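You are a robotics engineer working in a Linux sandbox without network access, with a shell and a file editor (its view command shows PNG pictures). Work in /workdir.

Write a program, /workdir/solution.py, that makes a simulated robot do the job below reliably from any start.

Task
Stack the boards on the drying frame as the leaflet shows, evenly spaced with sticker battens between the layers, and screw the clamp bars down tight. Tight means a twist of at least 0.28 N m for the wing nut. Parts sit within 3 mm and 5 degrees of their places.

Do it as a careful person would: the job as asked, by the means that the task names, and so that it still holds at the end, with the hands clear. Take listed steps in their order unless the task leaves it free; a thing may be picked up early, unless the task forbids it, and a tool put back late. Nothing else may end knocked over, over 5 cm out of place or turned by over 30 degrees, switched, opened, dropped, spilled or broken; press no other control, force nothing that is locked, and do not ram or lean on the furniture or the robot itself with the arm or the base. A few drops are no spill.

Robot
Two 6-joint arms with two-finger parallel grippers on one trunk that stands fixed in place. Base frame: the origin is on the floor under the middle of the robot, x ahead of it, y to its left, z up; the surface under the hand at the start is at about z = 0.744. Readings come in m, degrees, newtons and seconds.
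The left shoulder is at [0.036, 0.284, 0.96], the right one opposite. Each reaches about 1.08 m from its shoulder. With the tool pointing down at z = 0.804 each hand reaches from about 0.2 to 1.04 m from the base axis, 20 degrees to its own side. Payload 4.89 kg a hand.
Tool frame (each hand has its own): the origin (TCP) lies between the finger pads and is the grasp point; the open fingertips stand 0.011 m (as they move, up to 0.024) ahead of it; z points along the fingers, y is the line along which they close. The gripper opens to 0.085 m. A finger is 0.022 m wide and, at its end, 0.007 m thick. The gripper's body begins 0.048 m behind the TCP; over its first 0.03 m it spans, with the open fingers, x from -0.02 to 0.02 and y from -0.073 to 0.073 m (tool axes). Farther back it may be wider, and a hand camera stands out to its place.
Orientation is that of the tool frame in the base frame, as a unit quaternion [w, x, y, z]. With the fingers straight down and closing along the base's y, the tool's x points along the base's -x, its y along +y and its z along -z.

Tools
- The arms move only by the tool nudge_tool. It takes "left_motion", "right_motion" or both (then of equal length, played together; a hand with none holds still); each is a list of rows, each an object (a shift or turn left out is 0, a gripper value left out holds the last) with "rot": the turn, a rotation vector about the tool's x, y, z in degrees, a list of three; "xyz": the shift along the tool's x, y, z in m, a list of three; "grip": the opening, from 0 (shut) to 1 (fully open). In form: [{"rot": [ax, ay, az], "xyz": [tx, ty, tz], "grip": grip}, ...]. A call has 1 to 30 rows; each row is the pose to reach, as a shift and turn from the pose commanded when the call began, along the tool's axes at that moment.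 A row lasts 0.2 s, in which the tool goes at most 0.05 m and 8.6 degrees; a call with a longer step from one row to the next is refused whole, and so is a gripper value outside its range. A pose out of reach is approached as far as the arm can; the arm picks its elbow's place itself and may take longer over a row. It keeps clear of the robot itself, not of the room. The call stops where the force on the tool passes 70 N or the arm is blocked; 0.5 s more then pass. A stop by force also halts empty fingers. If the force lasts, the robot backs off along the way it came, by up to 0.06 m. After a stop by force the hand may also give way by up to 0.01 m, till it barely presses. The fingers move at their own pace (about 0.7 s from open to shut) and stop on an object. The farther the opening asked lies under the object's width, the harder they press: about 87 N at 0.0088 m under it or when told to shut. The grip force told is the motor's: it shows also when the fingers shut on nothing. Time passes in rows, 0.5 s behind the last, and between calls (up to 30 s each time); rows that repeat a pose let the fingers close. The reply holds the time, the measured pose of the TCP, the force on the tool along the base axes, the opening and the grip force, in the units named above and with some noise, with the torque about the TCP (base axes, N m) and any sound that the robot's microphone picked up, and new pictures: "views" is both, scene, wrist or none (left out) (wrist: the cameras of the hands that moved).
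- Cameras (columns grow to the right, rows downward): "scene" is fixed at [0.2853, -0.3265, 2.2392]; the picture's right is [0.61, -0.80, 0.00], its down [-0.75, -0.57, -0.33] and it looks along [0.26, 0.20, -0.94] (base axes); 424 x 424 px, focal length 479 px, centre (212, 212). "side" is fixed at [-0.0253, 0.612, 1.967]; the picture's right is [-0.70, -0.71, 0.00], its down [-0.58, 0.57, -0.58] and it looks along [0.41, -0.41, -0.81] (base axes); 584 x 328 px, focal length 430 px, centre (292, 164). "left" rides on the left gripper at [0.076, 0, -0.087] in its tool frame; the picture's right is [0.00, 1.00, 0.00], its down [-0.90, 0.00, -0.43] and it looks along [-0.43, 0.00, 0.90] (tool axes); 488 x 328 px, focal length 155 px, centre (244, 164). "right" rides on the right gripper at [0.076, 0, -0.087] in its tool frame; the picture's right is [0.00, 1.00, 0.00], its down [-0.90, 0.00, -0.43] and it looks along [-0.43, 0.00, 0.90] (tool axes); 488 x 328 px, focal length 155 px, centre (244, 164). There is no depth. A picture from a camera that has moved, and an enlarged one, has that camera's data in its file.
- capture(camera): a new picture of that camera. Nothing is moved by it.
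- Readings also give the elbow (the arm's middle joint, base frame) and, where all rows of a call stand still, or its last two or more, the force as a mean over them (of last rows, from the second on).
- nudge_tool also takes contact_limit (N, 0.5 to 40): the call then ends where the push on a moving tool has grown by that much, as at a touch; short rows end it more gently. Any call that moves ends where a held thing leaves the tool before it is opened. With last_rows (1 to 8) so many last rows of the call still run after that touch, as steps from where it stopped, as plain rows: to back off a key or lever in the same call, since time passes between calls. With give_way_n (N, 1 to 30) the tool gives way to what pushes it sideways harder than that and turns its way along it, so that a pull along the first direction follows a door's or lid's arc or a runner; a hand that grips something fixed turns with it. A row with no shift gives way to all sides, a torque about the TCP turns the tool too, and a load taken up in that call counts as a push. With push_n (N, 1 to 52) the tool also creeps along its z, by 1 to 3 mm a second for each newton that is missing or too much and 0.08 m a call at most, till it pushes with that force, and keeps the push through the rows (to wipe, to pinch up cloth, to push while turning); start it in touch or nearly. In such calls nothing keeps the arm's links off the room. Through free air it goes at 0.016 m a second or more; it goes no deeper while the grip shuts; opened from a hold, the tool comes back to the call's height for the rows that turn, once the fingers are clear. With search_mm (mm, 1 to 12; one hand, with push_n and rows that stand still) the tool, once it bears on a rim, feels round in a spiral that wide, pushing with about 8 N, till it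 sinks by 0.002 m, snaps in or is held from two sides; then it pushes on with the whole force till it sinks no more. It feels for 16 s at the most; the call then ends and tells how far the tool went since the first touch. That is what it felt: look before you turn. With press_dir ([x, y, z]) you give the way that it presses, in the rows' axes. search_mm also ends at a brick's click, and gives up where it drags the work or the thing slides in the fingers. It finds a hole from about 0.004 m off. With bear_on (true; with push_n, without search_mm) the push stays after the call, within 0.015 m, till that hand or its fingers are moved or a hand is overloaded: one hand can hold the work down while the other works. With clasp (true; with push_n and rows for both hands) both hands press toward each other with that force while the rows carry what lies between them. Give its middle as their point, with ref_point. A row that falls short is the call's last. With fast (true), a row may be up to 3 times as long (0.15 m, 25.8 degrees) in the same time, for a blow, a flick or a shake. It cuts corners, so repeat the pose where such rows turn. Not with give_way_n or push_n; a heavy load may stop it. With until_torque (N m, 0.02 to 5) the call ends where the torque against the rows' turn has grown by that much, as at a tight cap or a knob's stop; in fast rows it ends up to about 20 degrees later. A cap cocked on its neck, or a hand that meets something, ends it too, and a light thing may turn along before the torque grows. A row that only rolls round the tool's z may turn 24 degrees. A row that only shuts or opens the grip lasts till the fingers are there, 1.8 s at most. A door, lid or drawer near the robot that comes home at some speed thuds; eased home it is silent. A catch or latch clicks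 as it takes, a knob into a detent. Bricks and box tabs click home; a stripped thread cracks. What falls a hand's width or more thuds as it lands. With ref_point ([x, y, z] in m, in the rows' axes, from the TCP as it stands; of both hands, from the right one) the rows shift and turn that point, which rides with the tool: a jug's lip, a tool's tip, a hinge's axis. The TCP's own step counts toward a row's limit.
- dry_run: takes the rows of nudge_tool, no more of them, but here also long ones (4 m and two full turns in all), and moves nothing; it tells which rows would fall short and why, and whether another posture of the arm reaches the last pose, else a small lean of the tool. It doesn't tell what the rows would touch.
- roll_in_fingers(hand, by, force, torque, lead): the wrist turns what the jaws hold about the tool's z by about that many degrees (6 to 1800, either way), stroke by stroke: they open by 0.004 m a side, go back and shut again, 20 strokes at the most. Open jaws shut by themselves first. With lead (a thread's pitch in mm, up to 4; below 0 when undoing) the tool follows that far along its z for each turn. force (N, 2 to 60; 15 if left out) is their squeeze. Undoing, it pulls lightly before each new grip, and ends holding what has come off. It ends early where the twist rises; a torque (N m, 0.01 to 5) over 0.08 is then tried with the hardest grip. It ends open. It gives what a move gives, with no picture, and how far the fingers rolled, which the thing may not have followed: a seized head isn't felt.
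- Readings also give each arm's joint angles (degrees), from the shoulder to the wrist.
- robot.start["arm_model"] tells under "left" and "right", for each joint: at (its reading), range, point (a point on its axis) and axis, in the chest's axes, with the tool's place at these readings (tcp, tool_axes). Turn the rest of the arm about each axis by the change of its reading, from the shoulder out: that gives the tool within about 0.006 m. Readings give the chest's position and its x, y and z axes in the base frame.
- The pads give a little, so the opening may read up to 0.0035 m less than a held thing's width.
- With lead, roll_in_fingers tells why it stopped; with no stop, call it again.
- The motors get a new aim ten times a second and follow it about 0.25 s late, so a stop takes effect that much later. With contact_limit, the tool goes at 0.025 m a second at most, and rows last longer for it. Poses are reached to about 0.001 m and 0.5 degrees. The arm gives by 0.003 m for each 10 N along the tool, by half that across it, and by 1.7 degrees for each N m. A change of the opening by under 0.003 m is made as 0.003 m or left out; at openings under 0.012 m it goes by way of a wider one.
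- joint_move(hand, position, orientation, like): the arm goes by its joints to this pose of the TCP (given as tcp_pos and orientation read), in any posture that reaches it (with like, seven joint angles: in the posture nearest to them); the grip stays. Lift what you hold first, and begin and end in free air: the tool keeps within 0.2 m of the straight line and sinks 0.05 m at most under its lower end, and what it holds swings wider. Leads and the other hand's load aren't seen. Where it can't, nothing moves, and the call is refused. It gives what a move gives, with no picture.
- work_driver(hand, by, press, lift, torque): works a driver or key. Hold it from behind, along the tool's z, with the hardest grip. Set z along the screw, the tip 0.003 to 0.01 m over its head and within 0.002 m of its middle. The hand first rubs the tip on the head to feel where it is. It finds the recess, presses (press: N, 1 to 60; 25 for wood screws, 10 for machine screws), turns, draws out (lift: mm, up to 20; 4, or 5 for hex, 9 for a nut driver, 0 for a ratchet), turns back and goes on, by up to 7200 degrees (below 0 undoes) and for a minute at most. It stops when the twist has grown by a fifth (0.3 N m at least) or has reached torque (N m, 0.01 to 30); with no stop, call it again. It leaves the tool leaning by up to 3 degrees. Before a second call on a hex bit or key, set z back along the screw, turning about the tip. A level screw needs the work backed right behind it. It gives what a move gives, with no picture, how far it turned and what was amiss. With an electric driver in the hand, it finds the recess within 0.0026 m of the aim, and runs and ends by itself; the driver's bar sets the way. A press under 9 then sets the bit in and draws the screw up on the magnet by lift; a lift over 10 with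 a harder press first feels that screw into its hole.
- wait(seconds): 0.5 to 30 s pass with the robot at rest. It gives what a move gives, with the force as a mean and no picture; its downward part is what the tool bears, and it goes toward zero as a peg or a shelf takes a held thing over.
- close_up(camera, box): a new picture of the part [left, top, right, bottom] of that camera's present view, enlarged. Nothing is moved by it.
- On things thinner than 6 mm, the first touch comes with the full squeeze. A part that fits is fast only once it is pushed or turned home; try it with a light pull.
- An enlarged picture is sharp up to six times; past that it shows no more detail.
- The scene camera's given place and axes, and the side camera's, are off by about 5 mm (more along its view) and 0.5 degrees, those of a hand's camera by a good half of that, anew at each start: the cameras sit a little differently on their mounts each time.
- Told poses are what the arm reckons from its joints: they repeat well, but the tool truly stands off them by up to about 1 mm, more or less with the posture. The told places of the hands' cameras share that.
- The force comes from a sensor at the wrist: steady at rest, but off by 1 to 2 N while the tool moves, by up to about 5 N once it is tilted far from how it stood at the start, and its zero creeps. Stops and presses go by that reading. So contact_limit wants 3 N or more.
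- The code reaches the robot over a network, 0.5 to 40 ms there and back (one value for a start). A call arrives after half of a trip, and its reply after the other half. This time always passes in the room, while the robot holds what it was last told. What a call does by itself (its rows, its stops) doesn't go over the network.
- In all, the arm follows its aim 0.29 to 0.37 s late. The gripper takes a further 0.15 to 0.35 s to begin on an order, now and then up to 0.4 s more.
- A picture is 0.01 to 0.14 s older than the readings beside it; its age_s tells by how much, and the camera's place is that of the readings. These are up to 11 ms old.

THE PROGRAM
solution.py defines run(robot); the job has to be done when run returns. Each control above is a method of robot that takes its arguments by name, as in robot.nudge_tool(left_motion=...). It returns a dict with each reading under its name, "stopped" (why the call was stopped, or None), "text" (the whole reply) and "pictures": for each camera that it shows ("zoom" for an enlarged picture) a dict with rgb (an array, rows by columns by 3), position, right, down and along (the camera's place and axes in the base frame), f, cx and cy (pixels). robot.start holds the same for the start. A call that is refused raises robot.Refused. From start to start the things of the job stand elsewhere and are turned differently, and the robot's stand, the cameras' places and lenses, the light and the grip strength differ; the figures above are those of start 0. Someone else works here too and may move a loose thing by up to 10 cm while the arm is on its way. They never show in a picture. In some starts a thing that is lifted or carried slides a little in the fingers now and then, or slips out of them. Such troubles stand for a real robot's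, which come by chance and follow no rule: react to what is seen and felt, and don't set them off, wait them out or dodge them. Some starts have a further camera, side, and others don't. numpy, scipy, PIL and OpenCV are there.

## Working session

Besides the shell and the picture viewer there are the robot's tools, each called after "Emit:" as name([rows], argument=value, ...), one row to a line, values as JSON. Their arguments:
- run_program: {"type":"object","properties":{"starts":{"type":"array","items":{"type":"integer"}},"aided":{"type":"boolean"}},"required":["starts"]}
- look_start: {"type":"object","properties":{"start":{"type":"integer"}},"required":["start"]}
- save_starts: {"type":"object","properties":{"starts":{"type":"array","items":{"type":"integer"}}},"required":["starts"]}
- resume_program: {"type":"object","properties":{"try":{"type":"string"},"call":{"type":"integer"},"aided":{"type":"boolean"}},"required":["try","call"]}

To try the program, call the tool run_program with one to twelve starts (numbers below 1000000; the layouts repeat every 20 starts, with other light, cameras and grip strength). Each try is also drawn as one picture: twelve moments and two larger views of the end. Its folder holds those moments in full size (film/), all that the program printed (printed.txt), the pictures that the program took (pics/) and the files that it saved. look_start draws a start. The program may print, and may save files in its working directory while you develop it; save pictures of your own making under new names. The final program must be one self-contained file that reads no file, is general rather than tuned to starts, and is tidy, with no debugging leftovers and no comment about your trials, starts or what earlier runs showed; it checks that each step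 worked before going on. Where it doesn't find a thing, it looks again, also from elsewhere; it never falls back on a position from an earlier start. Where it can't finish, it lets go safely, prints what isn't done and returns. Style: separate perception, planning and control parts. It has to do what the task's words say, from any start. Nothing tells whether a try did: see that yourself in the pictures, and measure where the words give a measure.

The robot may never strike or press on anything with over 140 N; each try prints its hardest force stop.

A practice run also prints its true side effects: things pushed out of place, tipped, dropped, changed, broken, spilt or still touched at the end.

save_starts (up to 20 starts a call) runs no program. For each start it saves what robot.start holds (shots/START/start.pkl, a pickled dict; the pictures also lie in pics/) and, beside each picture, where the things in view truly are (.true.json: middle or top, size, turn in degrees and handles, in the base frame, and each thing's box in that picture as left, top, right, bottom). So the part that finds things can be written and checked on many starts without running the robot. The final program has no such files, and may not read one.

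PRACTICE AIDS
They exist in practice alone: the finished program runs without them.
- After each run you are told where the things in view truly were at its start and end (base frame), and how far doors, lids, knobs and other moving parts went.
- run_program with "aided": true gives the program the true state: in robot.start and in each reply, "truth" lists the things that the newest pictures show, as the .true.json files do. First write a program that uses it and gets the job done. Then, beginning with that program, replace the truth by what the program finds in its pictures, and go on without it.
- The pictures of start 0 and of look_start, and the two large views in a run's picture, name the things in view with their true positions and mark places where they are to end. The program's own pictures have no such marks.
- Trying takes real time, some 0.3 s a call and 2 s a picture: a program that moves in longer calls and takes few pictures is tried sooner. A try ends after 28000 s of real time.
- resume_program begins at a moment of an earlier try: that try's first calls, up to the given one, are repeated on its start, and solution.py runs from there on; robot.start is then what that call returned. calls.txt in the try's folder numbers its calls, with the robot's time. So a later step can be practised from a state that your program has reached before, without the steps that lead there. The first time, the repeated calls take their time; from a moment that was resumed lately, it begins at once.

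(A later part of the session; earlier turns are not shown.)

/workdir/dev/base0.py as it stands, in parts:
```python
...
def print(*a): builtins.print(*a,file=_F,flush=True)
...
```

Emit:
run_program(starts=[440,441,442,443,444,445,446,447,448,449,450,451])

```text
start 440: the program ran to its end; ended at 1955 s after 1120 calls; force stops 0; side effects: none; picture: runs/049_start440/film.png
truly, at the start (base frame, m): drying frame middle [0.654, -0.04, 0.824], turned -84.0 degrees; dark board middle [0.386, 0.262, 0.753], turned -79.0 degrees; dark board middle [0.67, 0.352, 0.753], turned -80.0 degrees; dark board middle [0.496, -0.377, 0.753], turned -81.0 degrees; sticker batten middle [0.627, -0.377, 0.751], turned -86.0 degrees; sticker batten middle [0.681, -0.371, 0.751], turned -80.0 degrees; orange board middle [0.462, 0.275, 0.753], turned -79.0 degrees; orange board middle [0.608, 0.308, 0.753], turned -82.0 degrees; orange board middle [0.878, 0.271, 0.753], turned -93.0 degrees; sticker batten middle [0.731, -0.359, 0.751], turned -80.0 degrees; sticker batten middle [0.779, -0.335, 0.751], turned -81.0 degrees; pale board middle [0.537, 0.31, 0.753], turned -82.0 degrees; pale board middle [0.755, 0.352, 0.753], turned -78.0 degrees; pale board middle [0.56, -0.392, 0.753], turned -81.0 degrees; clamp bar middle [0.838, -0.371, 0.755], turned -82.0 degrees; clamp bar middle [0.913, -0.382, 0.755], turned -80.0 degrees
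truly, at the end (base frame, m): drying frame middle [0.655, -0.039, 0.824], turned -85.0 degrees; dark board middle [0.655, -0.04, 0.799], turned -85.0 degrees; dark board middle [0.717, -0.033, 0.799], turned -85.0 degrees; dark board middle [0.594, -0.044, 0.799], turned -85.0 degrees; sticker batten middle [0.645, 0.069, 0.847], turned 5.0 degrees; sticker batten middle [0.666, -0.149, 0.847], turned -175.0 degrees; orange board middle [0.593, -0.046, 0.831], turned -85.0 degrees; orange board middle [0.655, -0.04, 0.831], turned -85.0 degrees; orange board middle [0.717, -0.033, 0.831], turned -84.0 degrees; sticker batten middle [0.645, 0.07, 0.815], turned 5.0 degrees; sticker batten middle [0.666, -0.149, 0.815], turned 5.0 degrees; pale board middle [0.593, -0.046, 0.862], turned -85.0 degrees; pale board middle [0.717, -0.034, 0.863], turned -84.0 degrees; pale board middle [0.655, -0.04, 0.863], turned -85.0 degrees; clamp bar middle [0.666, -0.149, 0.882], turned -174.0 degrees; clamp bar middle [0.645, 0.069, 0.883], turned 6.0 degrees
The stack is built and all wing nuts are tight.

start 441: the program ran to its end; ended at 2119 s after 1172 calls; force stops 0; side effects: none; picture: runs/049_start441/film.png
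truly, at the start (base frame, m): drying frame middle [0.482, 0.153, 0.821], turned -84.0 degrees; dark board middle [0.248, 0.472, 0.75], turned -88.0 degrees; dark board middle [0.538, 0.506, 0.75], turned -83.0 degrees; dark board middle [0.355, -0.262, 0.75], turned -82.0 degrees; sticker batten middle [0.481, -0.201, 0.748], turned -85.0 degrees; sticker batten middle [0.526, -0.169, 0.748], turned -81.0 degrees; orange board middle [0.329, 0.465, 0.75], turned -83.0 degrees; orange board middle [0.464, 0.489, 0.75], turned -83.0 degrees; orange board middle [0.7, 0.558, 0.75], turned -79.0 degrees; sticker batten middle [0.585, -0.181, 0.748], turned -88.0 degrees; sticker batten middle [0.643, -0.174, 0.748], turned -83.0 degrees; pale board middle [0.394, 0.507, 0.75], turned 95.0 degrees; pale board middle [0.616, 0.511, 0.75], turned -81.0 degrees; pale board middle [0.42, -0.216, 0.75], turned -85.0 degrees; clamp bar middle [0.691, -0.125, 0.752], turned 95.0 degrees; clamp bar middle [0.758, -0.135, 0.752], turned -77.0 degrees
truly, at the end (base frame, m): drying frame middle [0.481, 0.154, 0.821], turned -85.0 degrees; dark board middle [0.543, 0.16, 0.796], turned 94.0 degrees; dark board middle [0.481, 0.154, 0.796], turned -85.0 degrees; dark board middle [0.419, 0.149, 0.796], turned -85.0 degrees; sticker batten middle [0.472, 0.264, 0.844], turned 5.0 degrees; sticker batten middle [0.491, 0.045, 0.812], turned 5.0 degrees; orange board middle [0.419, 0.149, 0.828], turned -85.0 degrees; orange board middle [0.481, 0.155, 0.828], turned -85.0 degrees; orange board middle [0.543, 0.159, 0.828], turned -85.0 degrees; sticker batten middle [0.489, 0.045, 0.844], turned 5.0 degrees; sticker batten middle [0.473, 0.264, 0.812], turned 5.0 degrees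; pale board middle [0.481, 0.154, 0.86], turned 95.0 degrees; pale board middle [0.542, 0.159, 0.86], turned -86.0 degrees; pale board middle [0.42, 0.149, 0.86], turned -86.0 degrees; clamp bar middle [0.491, 0.045, 0.88], turned -175.0 degrees; clamp bar middle [0.471, 0.263, 0.88], turned 4.0 degrees
Setback: the sticker batten is no longer where it was
Setback: the pale board slipped out of the fingers
Setback: the pale board slipped out of the fingers
Setback: the clamp bar slipped out of the fingers
The stack is built and all wing nuts are tight.

start 442: the program ran to its end; ended at 1785 s after 964 calls; force stops 0; side effects: none; picture: runs/049_start442/film.png
truly, at the start (base frame, m): drying frame middle [0.667, -0.024, 0.819], turned -91.0 degrees; dark board middle [0.476, 0.349, 0.749], turned -95.0 degrees; dark board middle [0.779, 0.31, 0.749], turned -91.0 degrees; dark board middle [0.458, -0.443, 0.749], turned -93.0 degrees; sticker batten middle [0.603, -0.374, 0.747], turned 86.0 degrees; sticker batten middle [0.675, -0.35, 0.747], turned -92.0 degrees; orange board middle [0.554, 0.375, 0.749], turned 92.0 degrees; orange board middle [0.696, 0.301, 0.749], turned -95.0 degrees; orange board middle [0.931, 0.332, 0.749], turned -93.0 degrees; sticker batten middle [0.724, -0.38, 0.747], turned -89.0 degrees; sticker batten middle [0.772, -0.393, 0.747], turned -92.0 degrees; pale board middle [0.624, 0.295, 0.749], turned -90.0 degrees; pale board middle [0.843, 0.277, 0.749], turned -89.0 degrees; pale board middle [0.53, -0.409, 0.749], turned -87.0 degrees; clamp bar middle [0.824, -0.39, 0.751], turned -92.0 degrees; clamp bar middle [0.881, -0.351, 0.751], turned -91.0 degrees
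truly, at the end (base frame, m): drying frame middle [0.667, -0.023, 0.819], turned -92.0 degrees; dark board middle [0.668, -0.023, 0.794], turned -92.0 degrees; dark board middle [0.606, -0.022, 0.794], turned -91.0 degrees; dark board middle [0.73, -0.026, 0.794], turned -91.0 degrees; sticker batten middle [0.67, 0.086, 0.81], turned 178.0 degrees; sticker batten middle [0.664, -0.134, 0.81], turned 178.0 degrees; orange board middle [0.604, -0.021, 0.826], turned 88.0 degrees; orange board middle [0.666, -0.024, 0.826], turned -92.0 degrees; orange board middle [0.729, -0.026, 0.826], turned -92.0 degrees; sticker batten middle [0.663, -0.133, 0.842], turned -1.0 degrees; sticker batten middle [0.67, 0.086, 0.842], turned -2.0 degrees; pale board middle [0.667, -0.023, 0.858], turned -92.0 degrees; pale board middle [0.605, -0.022, 0.858], turned -92.0 degrees; pale board middle [0.729, -0.026, 0.858], turned -92.0 degrees; clamp bar middle [0.669, 0.086, 0.878], turned -2.0 degrees; clamp bar middle [0.664, -0.133, 0.878], turned 178.0 degrees
Setback: the pale board is no longer where it was
The stack is built and all wing nuts are tight.

start 443: the program ran to its end; ended at 1913 s after 1084 calls; force stops 0; side effects: none; picture: runs/049_start443/film.png
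truly, at the start (base frame, m): drying frame middle [0.647, 0.017, 0.819], turned -83.0 degrees; dark board middle [0.353, 0.389, 0.748], turned 101.0 degrees; dark board middle [0.667, 0.417, 0.748], turned -83.0 degrees; dark board middle [0.452, -0.394, 0.748], turned -85.0 degrees; sticker batten middle [0.57, -0.314, 0.746], turned -81.0 degrees; sticker batten middle [0.645, -0.302, 0.746], turned -82.0 degrees; orange board middle [0.442, 0.323, 0.748], turned -86.0 degrees; orange board middle [0.604, 0.351, 0.748], turned -86.0 degrees; orange board middle [0.832, 0.418, 0.748], turned -85.0 degrees; sticker batten middle [0.69, -0.307, 0.746], turned -84.0 degrees; sticker batten middle [0.736, -0.276, 0.746], turned -83.0 degrees; pale board middle [0.521, 0.392, 0.748], turned -79.0 degrees; pale board middle [0.764, 0.352, 0.748], turned -80.0 degrees; pale board middle [0.515, -0.382, 0.748], turned -86.0 degrees; clamp bar middle [0.809, -0.322, 0.75], turned -84.0 degrees; clamp bar middle [0.853, -0.215, 0.75], turned 98.0 degrees
truly, at the end (base frame, m): drying frame middle [0.645, 0.02, 0.819], turned -84.0 degrees; dark board middle [0.645, 0.02, 0.794], turned 96.0 degrees; dark board middle [0.583, 0.014, 0.794], turned -84.0 degrees; dark board middle [0.708, 0.027, 0.794], turned -85.0 degrees; sticker batten middle [0.634, 0.129, 0.842], turned 5.0 degrees; sticker batten middle [0.634, 0.129, 0.81], turned 6.0 degrees; orange board middle [0.582, 0.013, 0.826], turned -85.0 degrees; orange board middle [0.644, 0.019, 0.826], turned -85.0 degrees; orange board middle [0.706, 0.026, 0.826], turned -85.0 degrees; sticker batten middle [0.656, -0.091, 0.842], turned -174.0 degrees; sticker batten middle [0.656, -0.09, 0.81], turned -175.0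 degrees; pale board middle [0.582, 0.013, 0.857], turned -85.0 degrees; pale board middle [0.644, 0.019, 0.858], turned -84.0 degrees; pale board middle [0.706, 0.025, 0.858], turned -85.0 degrees; clamp bar middle [0.634, 0.128, 0.878], turned 6.0 degrees; clamp bar middle [0.656, -0.09, 0.877], turned -174.0 degrees
Setback: the dark board slipped out of the fingers
Setback: the sticker batten slipped out of the fingers
Setback: the pale board slipped out of the fingers
Setback: the wing nut slipped out of the fingers
Setback: a pose was out of the left arm's reach
The stack is built and all wing nuts are tight.

start 444: the program ran to its end; ended at 1957 s after 1095 calls; force stops 0; side effects: none; picture: runs/049_start444/film.png
truly, at the start (base frame, m): drying frame middle [0.692, -0.032, 0.814], turned -105.0 degrees; dark board middle [0.53, 0.344, 0.743], turned -102.0 degrees; dark board middle [0.849, 0.293, 0.743], turned -102.0 degrees; dark board middle [0.388, -0.359, 0.743], turned -100.0 degrees; sticker batten middle [0.54, -0.325, 0.741], turned -104.0 degrees; sticker batten middle [0.589, -0.377, 0.741], turned -104.0 degrees; orange board middle [0.619, 0.339, 0.743], turned -108.0 degrees; orange board middle [0.762, 0.283, 0.743], turned -110.0 degrees; orange board middle [0.953, 0.12, 0.743], turned -104.0 degrees; sticker batten middle [0.642, -0.352, 0.741], turned -101.0 degrees; sticker batten middle [0.685, -0.368, 0.741], turned -103.0 degrees; pale board middle [0.688, 0.309, 0.743], turned -102.0 degrees; pale board middle [0.91, 0.264, 0.743], turned -102.0 degrees; pale board middle [0.485, -0.318, 0.743], turned -103.0 degrees; clamp bar middle [0.743, -0.421, 0.745], turned -110.0 degrees; clamp bar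 middle [0.879, -0.429, 0.745], turned -91.0 degrees
truly, at the end (base frame, m): drying frame middle [0.691, -0.031, 0.814], turned -106.0 degrees; dark board middle [0.691, -0.031, 0.789], turned -106.0 degrees; dark board middle [0.631, -0.014, 0.789], turned -106.0 degrees; dark board middle [0.751, -0.047, 0.789], turned -105.0 degrees; sticker batten middle [0.721, 0.075, 0.805], turned -16.0 degrees; sticker batten middle [0.72, 0.075, 0.837], turned -16.0 degrees; orange board middle [0.751, -0.048, 0.821], turned -106.0 degrees; orange board middle [0.631, -0.014, 0.821], turned -106.0 degrees; orange board middle [0.691, -0.031, 0.821], turned -106.0 degrees; sticker batten middle [0.661, -0.137, 0.805], turned -16.0 degrees; sticker batten middle [0.661, -0.136, 0.837], turned -16.0 degrees; pale board middle [0.691, -0.031, 0.853], turned -106.0 degrees; pale board middle [0.75, -0.047, 0.853], turned -106.0 degrees; pale board middle [0.631, -0.013, 0.853], turned -106.0 degrees; clamp bar middle [0.661, -0.137, 0.873], turned -16.0 degrees; clamp bar middle [0.721, 0.074, 0.873], turned -16.0 degrees
Setback: the dark board is no longer where it was
Setback: the dark board was hemmed in
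The stack is built and all wing nuts are tight.

start 445: the program ran to its end; ended at 1948 s after 1086 calls; force stops 0; side effects: none; picture: runs/049_start445/film.png
truly, at the start (base frame, m): drying frame middle [0.631, -0.016, 0.813], turned -79.0 degrees; dark board middle [0.329, 0.285, 0.742], turned -79.0 degrees; dark board middle [0.635, 0.324, 0.742], turned -76.0 degrees; dark board middle [0.481, -0.437, 0.742], turned -72.0 degrees; sticker batten middle [0.646, -0.413, 0.74], turned -77.0 degrees; sticker batten middle [0.69, -0.364, 0.74], turned -79.0 degrees; orange board middle [0.41, 0.278, 0.742], turned -77.0 degrees; orange board middle [0.556, 0.329, 0.742], turned -74.0 degrees; orange board middle [0.764, 0.387, 0.742], turned -82.0 degrees; sticker batten middle [0.73, -0.342, 0.74], turned -77.0 degrees; sticker batten middle [0.783, -0.33, 0.74], turned -77.0 degrees; pale board middle [0.463, 0.323, 0.742], turned -78.0 degrees; pale board middle [0.698, 0.328, 0.742], turned -78.0 degrees; pale board middle [0.573, -0.394, 0.742], turned -76.0 degrees; clamp bar middle [0.832, -0.319, 0.744], turned -79.0 degrees; clamp bar middle [0.87, -0.216, 0.744], turned 103.0 degrees
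truly, at the end (base frame, m): drying frame middle [0.631, -0.016, 0.813], turned -79.0 degrees; dark board middle [0.631, -0.015, 0.788], turned -79.0 degrees; dark board middle [0.571, -0.027, 0.788], turned -78.0 degrees; dark board middle [0.691, -0.004, 0.788], turned -79.0 degrees; sticker batten middle [0.61, 0.092, 0.836], turned 11.0 degrees; sticker batten middle [0.652, -0.123, 0.836], turned -169.0 degrees; orange board middle [0.57, -0.027, 0.82], turned -79.0 degrees; orange board middle [0.63, -0.015, 0.82], turned -79.0 degrees; orange board middle [0.692, -0.003, 0.82], turned -79.0 degrees; sticker batten middle [0.653, -0.124, 0.804], turned -169.0 degrees; sticker batten middle [0.61, 0.092, 0.804], turned 11.0 degrees; pale board middle [0.57, -0.027, 0.852], turned -79.0 degrees; pale board middle [0.63, -0.015, 0.852], turned -79.0 degrees; pale board middle [0.692, -0.003, 0.852], turned -79.0 degrees; clamp bar middle [0.609, 0.091, 0.872], turned 11.0 degrees; clamp bar middle [0.652, -0.123, 0.872], turned 11.0 degrees
Setback: the dark board is no longer where it was
Setback: the wing nut slipped out of the fingers
Setback: the wing nut slipped out of the fingers
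The stack is built and all wing nuts are tight.

start 446: the program ran to its end; ended at 1861 s after 1060 calls; force stops 0; side effects: none; picture: runs/049_start446/film.png
truly, at the start (base frame, m): drying frame middle [0.491, -0.078, 0.828], turned -94.0 degrees; dark board middle [0.28, 0.268, 0.757], turned -96.0 degrees; dark board middle [0.565, 0.319, 0.757], turned 89.0 degrees; dark board middle [0.28, -0.435, 0.757], turned 89.0 degrees; sticker batten middle [0.416, -0.378, 0.755], turned -95.0 degrees; sticker batten middle [0.469, -0.438, 0.755], turned -94.0 degrees; orange board middle [0.357, 0.309, 0.757], turned -89.0 degrees; orange board middle [0.503, 0.28, 0.757], turned -91.0 degrees; orange board middle [0.726, 0.28, 0.757], turned -97.0 degrees; sticker batten middle [0.526, -0.404, 0.755], turned -91.0 degrees; sticker batten middle [0.574, -0.396, 0.755], turned -91.0 degrees; pale board middle [0.443, 0.31, 0.757], turned -92.0 degrees; pale board middle [0.642, 0.281, 0.757], turned -95.0 degrees; pale board middle [0.354, -0.408, 0.757], turned -92.0 degrees; clamp bar middle [0.635, -0.408, 0.759], turned -95.0 degrees; clamp bar middle [0.698, -0.398, 0.759], turned -91.0 degrees
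truly, at the end (base frame, m): drying frame middle [0.491, -0.078, 0.828], turned -95.0 degrees; dark board middle [0.491, -0.078, 0.803], turned -95.0 degrees; dark board middle [0.43, -0.073, 0.803], turned 86.0 degrees; dark board middle [0.553, -0.083, 0.803], turned -95.0 degrees; sticker batten middle [0.483, -0.188, 0.819], turned -5.0 degrees; sticker batten middle [0.5, 0.031, 0.851], turned -5.0 degrees; orange board middle [0.429, -0.072, 0.835], turned -94.0 degrees; orange board middle [0.491, -0.078, 0.835], turned -94.0 degrees; orange board middle [0.553, -0.082, 0.835], turned -95.0 degrees; sticker batten middle [0.483, -0.187, 0.851], turned -5.0 degrees; sticker batten middle [0.501, 0.032, 0.819], turned -5.0 degrees; pale board middle [0.553, -0.082, 0.867], turned -94.0 degrees; pale board middle [0.429, -0.074, 0.867], turned -94.0 degrees; pale board middle [0.491, -0.077, 0.867], turned -94.0 degrees; clamp bar middle [0.483, -0.187, 0.887], turned -4.0 degrees; clamp bar middle [0.5, 0.031, 0.887], turned -5.0 degrees
The stack is built and all wing nuts are tight.

start 447: the program ran to its end; ended at 1803 s after 1026 calls; force stops 0; side effects: none; picture: runs/049_start447/film.png
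truly, at the start (base frame, m): drying frame middle [0.662, -0.065, 0.811], turned -90.0 degrees; dark board middle [0.48, 0.334, 0.74], turned -107.0 degrees; dark board middle [0.771, 0.271, 0.74], turned -99.0 degrees; dark board middle [0.358, -0.363, 0.74], turned -98.0 degrees; sticker batten middle [0.504, -0.351, 0.738], turned -103.0 degrees; sticker batten middle [0.549, -0.403, 0.738], turned -103.0 degrees; orange board middle [0.551, 0.3, 0.74], turned -100.0 degrees; orange board middle [0.69, 0.297, 0.74], turned -100.0 degrees; orange board middle [0.936, 0.28, 0.74], turned -99.0 degrees; sticker batten middle [0.604, -0.398, 0.738], turned -96.0 degrees; sticker batten middle [0.671, -0.425, 0.738], turned -99.0 degrees; pale board middle [0.624, 0.287, 0.74], turned -100.0 degrees; pale board middle [0.846, 0.303, 0.74], turned -100.0 degrees; pale board middle [0.44, -0.372, 0.74], turned -101.0 degrees; clamp bar middle [0.732, -0.4, 0.742], turned -98.0 degrees; clamp bar middle [0.781, -0.427, 0.742], turned -100.0 degrees
truly, at the end (base frame, m): drying frame middle [0.662, -0.065, 0.811], turned -91.0 degrees; dark board middle [0.661, -0.065, 0.786], turned -91.0 degrees; dark board middle [0.6, -0.063, 0.786], turned -91.0 degrees; dark board middle [0.724, -0.065, 0.786], turned -91.0 degrees; sticker batten middle [0.66, -0.174, 0.802], turned 179.0 degrees; sticker batten middle [0.66, -0.175, 0.834], turned 179.0 degrees; orange board middle [0.599, -0.064, 0.818], turned -90.0 degrees; orange board middle [0.663, -0.065, 0.818], turned -91.0 degrees; orange board middle [0.724, -0.066, 0.818], turned -91.0 degrees; sticker batten middle [0.665, 0.045, 0.802], turned -1.0 degrees; sticker batten middle [0.664, 0.045, 0.833],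 turned -1.0 degrees; pale board middle [0.662, -0.065, 0.849], turned -91.0 degrees; pale board middle [0.724, -0.066, 0.85], turned -91.0 degrees; pale board middle [0.599, -0.064, 0.849], turned -91.0 degrees; clamp bar middle [0.66, -0.176, 0.87], turned 179.0 degrees; clamp bar middle [0.663, 0.045, 0.869], turned -1.0 degrees
Setback: the dark board is no longer where it was
Setback: the sticker batten slipped out of the fingers
The stack is built and all wing nuts are tight.

start 448: the program ran to its end; ended at 1909 s after 1026 calls; force stops 0; side effects: none; picture: runs/049_start448/film.png
truly, at the start (base frame, m): drying frame middle [0.518, 0.0, 0.81], turned -98.0 degrees; dark board middle [0.306, 0.356, 0.739], turned -93.0 degrees; dark board middle [0.607, 0.338, 0.739], turned -91.0 degrees; dark board middle [0.244, -0.346, 0.739], turned -93.0 degrees; sticker batten middle [0.39, -0.313, 0.737], turned -92.0 degrees; sticker batten middle [0.461, -0.319, 0.737], turned -89.0 degrees; orange board middle [0.387, 0.359, 0.739], turned -92.0 degrees; orange board middle [0.522, 0.392, 0.739], turned -94.0 degrees; orange board middle [0.755, 0.308, 0.739], turned -95.0 degrees; sticker batten middle [0.513, -0.312, 0.737], turned -93.0 degrees; sticker batten middle [0.554, -0.341, 0.737], turned -95.0 degrees; pale board middle [0.452, 0.368, 0.739], turned -93.0 degrees; pale board middle [0.679, 0.339, 0.739], turned -92.0 degrees; pale board middle [0.322, -0.338, 0.739], turned -89.0 degrees; clamp bar middle [0.618, -0.331, 0.741], turned -94.0 degrees; clamp bar middle [0.737, -0.311, 0.741], turned -78.0 degrees
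truly, at the end (base frame, m): drying frame middle [0.517, 0.001, 0.81], turned -99.0 degrees; dark board middle [0.456, 0.01, 0.785], turned -98.0 degrees; dark board middle [0.518, 0.001, 0.785], turned -99.0 degrees; dark board middle [0.579, -0.009, 0.785], turned 81.0 degrees; sticker batten middle [0.501, -0.107, 0.833], turned -9.0 degrees; sticker batten middle [0.501, -0.108, 0.801], turned -8.0 degrees; orange board middle [0.517, 0.001, 0.817], turned -99.0 degrees; orange board middle [0.578, -0.008, 0.817], turned -98.0 degrees; orange board middle [0.456, 0.01, 0.817], turned -99.0 degrees; sticker batten middle [0.534, 0.11, 0.801], turned -9.0 degrees; sticker batten middle [0.533, 0.109, 0.833], turned -8.0 degrees; pale board middle [0.518, 0.002, 0.849], turned -98.0 degrees; pale board middle [0.455, 0.011, 0.849], turned -99.0 degrees; pale board middle [0.578, -0.008, 0.849], turned -99.0 degrees; clamp bar middle [0.501, -0.107, 0.869], turned -9.0 degrees; clamp bar middle [0.533, 0.11, 0.869], turned -8.0 degrees
Setback: the dark board is no longer where it was
The stack is built and all wing nuts are tight.

start 449: the program ran to its end; ended at 1937 s after 1098 calls; force stops 0; side effects: none; picture: runs/049_start449/film.png
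truly, at the start (base frame, m): drying frame middle [0.537, -0.001, 0.827], turned -92.0 degrees; dark board middle [0.318, 0.352, 0.756], turned -93.0 degrees; dark board middle [0.618, 0.343, 0.756], turned -92.0 degrees; dark board middle [0.255, -0.349, 0.756], turned -92.0 degrees; sticker batten middle [0.418, -0.376, 0.754], turned -91.0 degrees; sticker batten middle [0.487, -0.297, 0.754], turned -93.0 degrees; orange board middle [0.402, 0.331, 0.756], turned -93.0 degrees; orange board middle [0.54, 0.378, 0.756], turned -98.0 degrees; orange board middle [0.741, 0.253, 0.756], turned -94.0 degrees; sticker batten middle [0.525, -0.337, 0.754], turned -94.0 degrees; sticker batten middle [0.573, -0.39, 0.754], turned -94.0 degrees; pale board middle [0.465, 0.343, 0.756], turned -93.0 degrees; pale board middle [0.687, 0.329, 0.756], turned -94.0 degrees; pale board middle [0.361, -0.345, 0.756], turned -94.0 degrees; clamp bar middle [0.645, -0.341, 0.758], turned -98.0 degrees; clamp bar middle [0.703, -0.349, 0.758], turned -94.0 degrees
truly, at the end (base frame, m): drying frame middle [0.536, -0.001, 0.827], turned -93.0 degrees; dark board middle [0.536, -0.001, 0.802], turned -93.0 degrees; dark board middle [0.474, 0.002, 0.802], turned -93.0 degrees; dark board middle [0.598, -0.005, 0.802], turned 87.0 degrees; sticker batten middle [0.543, 0.108, 0.849], turned -3.0 degrees; sticker batten middle [0.53, -0.111, 0.818], turned -3.0 degrees; orange board middle [0.537, -0.002, 0.834], turned -94.0 degrees; orange board middle [0.474, 0.002, 0.834], turned -94.0 degrees; orange board middle [0.599, -0.006, 0.834], turned -93.0 degrees; sticker batten middle [0.543, 0.109, 0.818], turned -3.0 degrees; sticker batten middle [0.53, -0.11, 0.85],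 turned -4.0 degrees; pale board middle [0.536, -0.002, 0.865], turned -94.0 degrees; pale board middle [0.475, 0.002, 0.865], turned -94.0 degrees; pale board middle [0.598, -0.005, 0.865], turned -94.0 degrees; clamp bar middle [0.53, -0.111, 0.885], turned -4.0 degrees; clamp bar middle [0.543, 0.108, 0.885], turned -4.0 degrees
Setback: the orange board is no longer where it was
The stack is built and all wing nuts are tight.

start 450: the program ran to its end; ended at 1835 s after 965 calls; force stops 0; side effects: none; picture: runs/049_start450/film.png
truly, at the start (base frame, m): drying frame middle [0.593, 0.067, 0.816], turned -101.0 degrees; dark board middle [0.467, 0.448, 0.746], turned -102.0 degrees; dark board middle [0.756, 0.404, 0.746], turned -103.0 degrees; dark board middle [0.34, -0.212, 0.746], turned -96.0 degrees; sticker batten middle [0.476, -0.259, 0.744], turned 81.0 degrees; sticker batten middle [0.533, -0.241, 0.744], turned -98.0 degrees; orange board middle [0.537, 0.408, 0.746], turned -98.0 degrees; orange board middle [0.68, 0.392, 0.746], turned -101.0 degrees; orange board middle [0.901, 0.329, 0.746], turned -102.0 degrees; sticker batten middle [0.578, -0.299, 0.744], turned -102.0 degrees; sticker batten middle [0.632, -0.286, 0.744], turned -101.0 degrees; pale board middle [0.607, 0.406, 0.746], turned -101.0 degrees; pale board middle [0.815, 0.266, 0.746], turned -104.0 degrees; pale board middle [0.403, -0.257, 0.746], turned -101.0 degrees; clamp bar middle [0.693, -0.278, 0.748], turned -100.0 degrees; clamp bar middle [0.755, -0.278, 0.748], turned 77.0 degrees
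truly, at the end (base frame, m): drying frame middle [0.593, 0.067, 0.816], turned -101.0 degrees; dark board middle [0.594, 0.067, 0.791], turned -101.0 degrees; dark board middle [0.534, 0.08, 0.791], turned -101.0 degrees; dark board middle [0.655, 0.055, 0.792], turned -101.0 degrees; sticker batten middle [0.614, 0.175, 0.807], turned 168.0 degrees; sticker batten middle [0.572, -0.04, 0.807], turned -11.0 degrees; orange board middle [0.533, 0.08, 0.823], turned -101.0 degrees; orange board middle [0.593, 0.068, 0.823], turned -101.0 degrees; orange board middle [0.655, 0.054, 0.823], turned -102.0 degrees; sticker batten middle [0.615, 0.174, 0.839], turned -11.0 degrees; sticker batten middle [0.572, -0.041, 0.839], turned -11.0 degrees; pale board middle [0.532, 0.079, 0.855], turned -102.0 degrees; pale board middle [0.594, 0.067, 0.855], turned -101.0 degrees; pale board middle [0.655, 0.055, 0.855], turned -101.0 degrees; clamp bar middle [0.573, -0.041, 0.875], turned -11.0 degrees; clamp bar middle [0.614, 0.174, 0.875], turned 169.0 degrees
The stack is built and all wing nuts are tight.

start 451: the program ran to its end; ended at 1969 s after 1135 calls; force stops 0; side effects: none; picture: runs/049_start451/film.png
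truly, at the start (base frame, m): drying frame middle [0.537, -0.024, 0.818], turned -95.0 degrees; dark board middle [0.359, 0.353, 0.747], turned -91.0 degrees; dark board middle [0.662, 0.381, 0.747], turned -94.0 degrees; dark board middle [0.311, -0.395, 0.747], turned -94.0 degrees; sticker batten middle [0.45, -0.342, 0.745], turned -94.0 degrees; sticker batten middle [0.492, -0.363, 0.745], turned -95.0 degrees; orange board middle [0.446, 0.332, 0.747], turned -94.0 degrees; orange board middle [0.594, 0.297, 0.747], turned -94.0 degrees; orange board middle [0.803, 0.294, 0.747], turned -92.0 degrees; sticker batten middle [0.562, -0.332, 0.745], turned -97.0 degrees; sticker batten middle [0.617, -0.34, 0.745], turned -94.0 degrees; pale board middle [0.505, 0.319, 0.747], turned -95.0 degrees; pale board middle [0.723, 0.306, 0.747], turned -96.0 degrees; pale board middle [0.382, -0.364, 0.747], turned -91.0 degrees; clamp bar middle [0.675, -0.346, 0.749], turned 92.0 degrees; clamp bar middle [0.775, -0.397, 0.749], turned -98.0 degrees
truly, at the end (base frame, m): drying frame middle [0.537, -0.023, 0.818], turned -95.0 degrees; dark board middle [0.536, -0.023, 0.793], turned -96.0 degrees; dark board middle [0.475, -0.017, 0.793], turned -95.0 degrees; dark board middle [0.6, -0.029, 0.793], turned 85.0 degrees; sticker batten middle [0.527, -0.133, 0.84], turned -5.0 degrees; sticker batten middle [0.548, 0.086, 0.84], turned -6.0 degrees; orange board middle [0.475, -0.018, 0.824], turned -95.0 degrees; orange board middle [0.538, -0.024, 0.824], turned -95.0 degrees; orange board middle [0.599, -0.029, 0.824], turned -96.0 degrees; sticker batten middle [0.528, -0.132, 0.809], turned -5.0 degrees; sticker batten middle [0.547, 0.086, 0.808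], turned -6.0 degrees; pale board middle [0.537, -0.024, 0.856], turned -95.0 degrees; pale board middle [0.599, -0.029, 0.856], turned -95.0 degrees; pale board middle [0.475, -0.017, 0.856], turned -95.0 degrees; clamp bar middle [0.527, -0.132, 0.876], turned 175.0 degrees; clamp bar middle [0.547, 0.086, 0.876], turned -6.0 degrees
Setback: the sticker batten slipped out of the fingers
Setback: the orange board slipped out of the fingers
Setback: the orange board slipped out of the fingers
Setback: the pale board slipped out of the fingers
Setback: the clamp bar slipped out of the fingers
The stack is built and all wing nuts are tight.
```

```bash
cd /workdir; md5sum solution.py; ls runs | tail -15; ls runs/049_start443; cat runs/049_start443/printed.txt | head -60
```

```text
976b8cef0f12f59a87f5a819c2d7c9ef  solution.py
048_start436
048_start437
048_start438
049_start440
049_start441
049_start442
049_start443
049_start444
049_start445
049_start446
049_start447
049_start448
049_start449
049_start450
049_start451
calls.txt
film
film.png
pics
printed.txt
solution.py
Setback: the dark board slipped out of the fingers
Setback: the sticker batten slipped out of the fingers
Setback: the pale board slipped out of the fingers
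Setback: the wing nut slipped out of the fingers
Setback: a pose was out of the left arm's reach
The stack is built and all wing nuts are tight.
```

View /workdir/runs/049_start443/film.png

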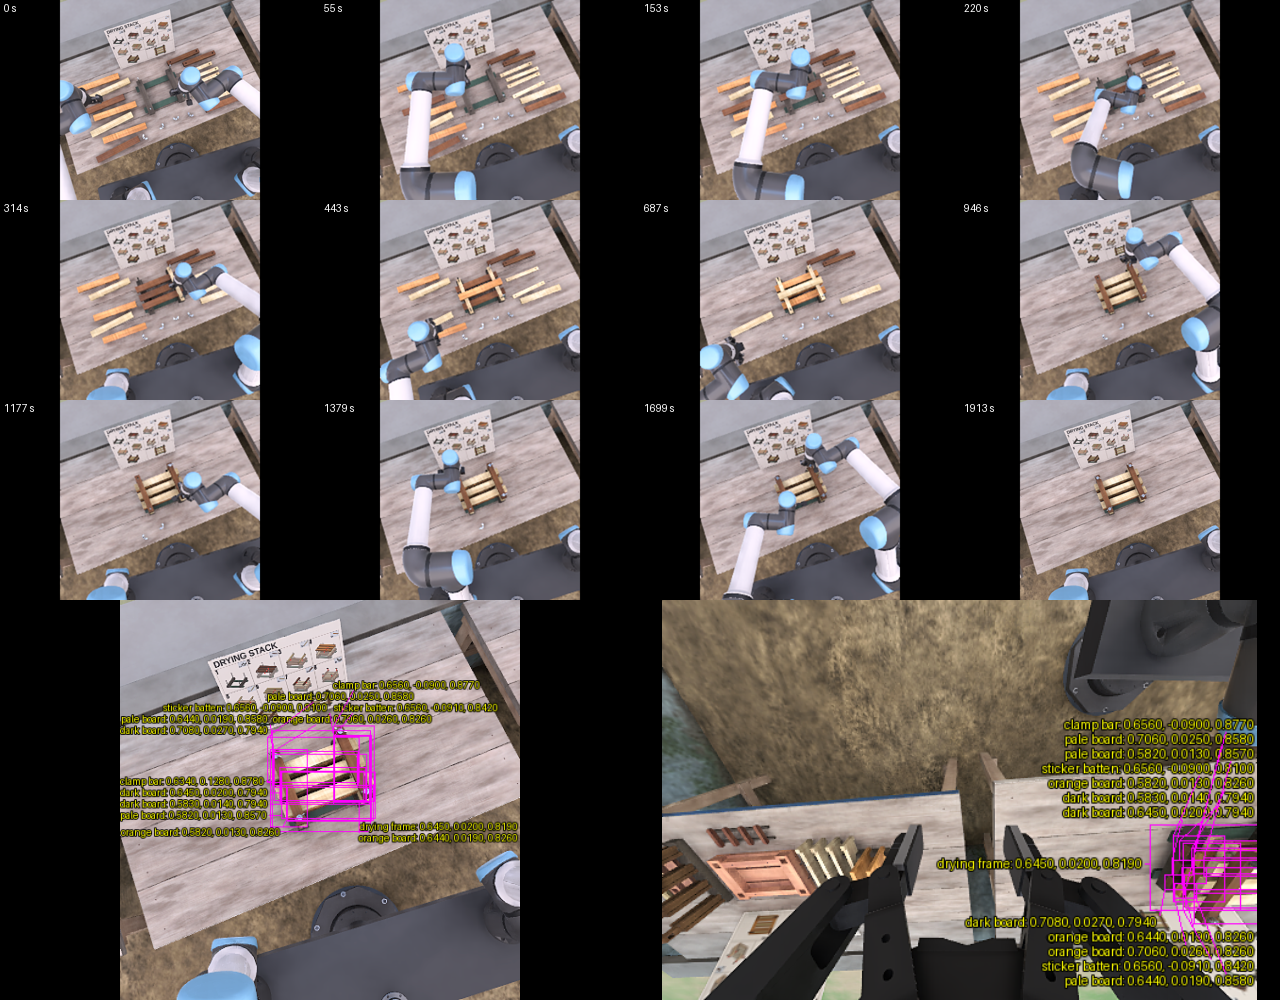

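```bash
cd /workdir; grep -n -i "reach\|short" runs/049_start443/calls.txt | cut -c1-300 | head; wc -l runs/049_start443/calls.txt; ls runs/049_start443/film; grep -n "out of the .* arm's reach\|arm's reach" solution.py
```

```text
1084 runs/049_start443/calls.txt
00_0s.png
01_55s.png
02_153s.png
03_220s.png
04_314s.png
05_443s.png
06_687s.png
07_946s.png
08_1177s.png
09_1379s.png
10_1699s.png
11_1913s.png
1547:            raise OutOfReach(f"a pose was out of the {self.name} arm's reach")
```

```bash
cd /workdir; python3 -c "
from PIL import Image
import glob
for s in (440,443):
    f=sorted(glob.glob(f'runs/049_start{s}/film/*'))[-1]; print(f, Image.open(f).size)
    p=sorted(glob.glob(f'runs/049_start{s}/pics/*.png')); print(len(p), p[-10:])
"; tail -25 runs/049_start443/calls.txt | cut -c1-170; cat dev/pp.py; sed -n 1520,1560p solution.py
```

```text
runs/049_start440/film/11_1955s.png (640, 400)
230 ['runs/049_start440/pics/849_zoom.png', 'runs/049_start440/pics/853_zoom.png', 'runs/049_start440/pics/857_zoom.png', 'runs/049_start440/pics/859_zoom.png', 'runs/049_start440/pics/861_zoom.png', 'runs/049_start440/pics/862_zoom.png', 'runs/049_start440/pics/867_zoom.png', 'runs/049_start440/pics/912_zoom.png', 'runs/049_start440/pics/914_zoom.png', 'runs/049_start440/pics/921_zoom.png']
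runs/049_start443/film/11_1913s.png (640, 400)
231 ['runs/049_start443/pics/846_zoom.png', 'runs/049_start443/pics/850_zoom.png', 'runs/049_start443/pics/854_zoom.png', 'runs/049_start443/pics/856_zoom.png', 'runs/049_start443/pics/858_zoom.png', 'runs/049_start443/pics/859_zoom.png', 'runs/049_start443/pics/864_zoom.png', 'runs/049_start443/pics/908_zoom.png', 'runs/049_start443/pics/910_zoom.png', 'runs/049_start443/pics/918_zoom.png']
1060 1874.0 s nudge_tool
1061 1874.9 s nudge_tool
1062 1875.9 s nudge_tool
1063 1876.8 s nudge_tool
1064 1877.7 s nudge_tool
1065 1878.8 s nudge_tool
1066 1879.7 s nudge_tool
1067 1880.5 s nudge_tool
1068 1881.4 s nudge_tool
1069 1882.3 s nudge_tool
1070 1883.1 s nudge_tool
1071 1884.0 s nudge_tool
1072 1884.9 s nudge_tool
1073 1885.7 s nudge_tool
1074 1886.6 s nudge_tool
1075 1888.5 s nudge_tool
1076 1889.9 s nudge_tool
1077 1891.4 s nudge_tool
1078 1892.8 s nudge_tool
1079 1899.3 s nudge_tool
1080 1902.2 s nudge_tool
1081 1903.5 s nudge_tool
1082 1903.5 s close_up
1083 1911.1 s nudge_tool
1084 1912.8 s nudge_tool
#!/usr/bin/env python3
# pp.py run cols width from to : montage of a clean run's pictures by file number
import sys,glob,cv2,numpy as np
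run=glob.glob(f'/workdir/runs/{sys.argv[1]}')[0]; cols,w=int(sys.argv[2]),int(sys.argv[3]); ims=[]
F={int(f.split('/')[-1].split('_')[0]):f for f in glob.glob(run+'/pics/*_zoom.png')}
for a in sys.argv[4:]:
    lo,hi=(a.split('-')*2)[:2]
    for k in sorted(F):
        if int(lo)<=k<=int(hi):
            im=cv2.imread(F[k]); s=min(w/im.shape[1],w*0.672/im.shape[0]); im=cv2.resize(im,None,fx=s,fy=s,interpolation=cv2.INTER_CUBIC); cv2.putText(im,str(k),(2,14),0,0.5,(0,255,255)); ims.append(im)
h=max(i.shape[0] for i in ims); out=np.zeros((h*-(-len(ims)//cols),w*cols,3),np.uint8)
for n,i in enumerate(ims): out[n//cols*h:n//cols*h+i.shape[0],n%cols*w:n%cols*w+i.shape[1]]=i
cv2.imwrite('/workdir/tmp/a.png',out)
        self.camera = Camera(robot, name, self)
        self.rest_pose = tool_down(self.reach.base + (0.24, 0.38 * self.reach.side, 0.19), 180)

    def read(self, reply):
        w, x, y, z = reply[f"{self.name}_orientation"]
        self.pose = make_pose(reply[f"{self.name}_tcp_pos"], Rotation.from_quat([x, y, z, w]).as_matrix())
        self.gap = reply[f"{self.name}_finger_gap"]
        self.force = np.array(reply[f"{self.name}_contact_force"])
        self.torque = np.array(reply[f"{self.name}_wrist_torque"])

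    @property
    def held(self):
        return self.load.carried_by(self.pose)

    def nudge(self, rows, **options):
        """Plays rows; returns why they were cut short, or None."""
        reply = self.robot.nudge_tool(**{f"{self.name}_motion": rows}, **options)
        self.read(reply)
        self.aim = self.aim @ shift(*rows[-1].get("xyz", ())) @ turn(*rows[-1].get("rot", ()))
        fell_short = "out of reach" in reply["text"]
        if reply["stopped"] or fell_short:
            self.aim = self.pose
        if self.load and (self.gap < self.empty_gap + 0.001 or "left the tool" in reply["text"]):
            lost = self.held
            self.let_go(0.006)
            raise Dropped(lost)
        if fell_short:
            raise OutOfReach(f"a pose was out of the {self.name} arm's reach")
        return reply["stopped"]

    def rows_for(self, path):
        rows, last = [], np.zeros(3)
        for pose in path:
            step = inverse(self.aim) @ pose
            short = rotation_vector(step)
            last = min(short, short - 360 * unit(short), key=lambda rotation: np.linalg.norm(rotation - last))
            rows.append({"xyz": step[:3, 3].tolist(), "rot": last.tolist()})
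        return rows

    def can_follow(self, *paths):
        """Asks the robot whether these paths, one after the other, are in reach and clear of itself."""
```

```bash
cd /workdir; cat > tmp/endm.py <<'E'
import sys,glob,cv2,numpy as np
ims=[]
for run in sorted(glob.glob(f'runs/{sys.argv[1]}_start*')):
    F={int(f.split('/')[-1].split('_')[0]):f for f in glob.glob(run+'/pics/*_zoom.png')}
    im=cv2.imread(F[max(F)]); s=400/max(im.shape[:2]); im=cv2.resize(im,None,fx=s,fy=s,interpolation=cv2.INTER_CUBIC)
    o=np.zeros((400,400,3),np.uint8); o[:im.shape[0],:im.shape[1]]=im; cv2.putText(o,run[-3:],(2,16),0,0.6,(0,255,255),2); ims.append(o)
while len(ims)%4: ims.append(np.zeros((400,400,3),np.uint8))
cv2.imwrite('tmp/a.png',np.vstack([np.hstack(ims[i:i+4]) for i in range(0,len(ims),4)]))
E
python3 tmp/endm.py 049
```

```text
(no output)
```

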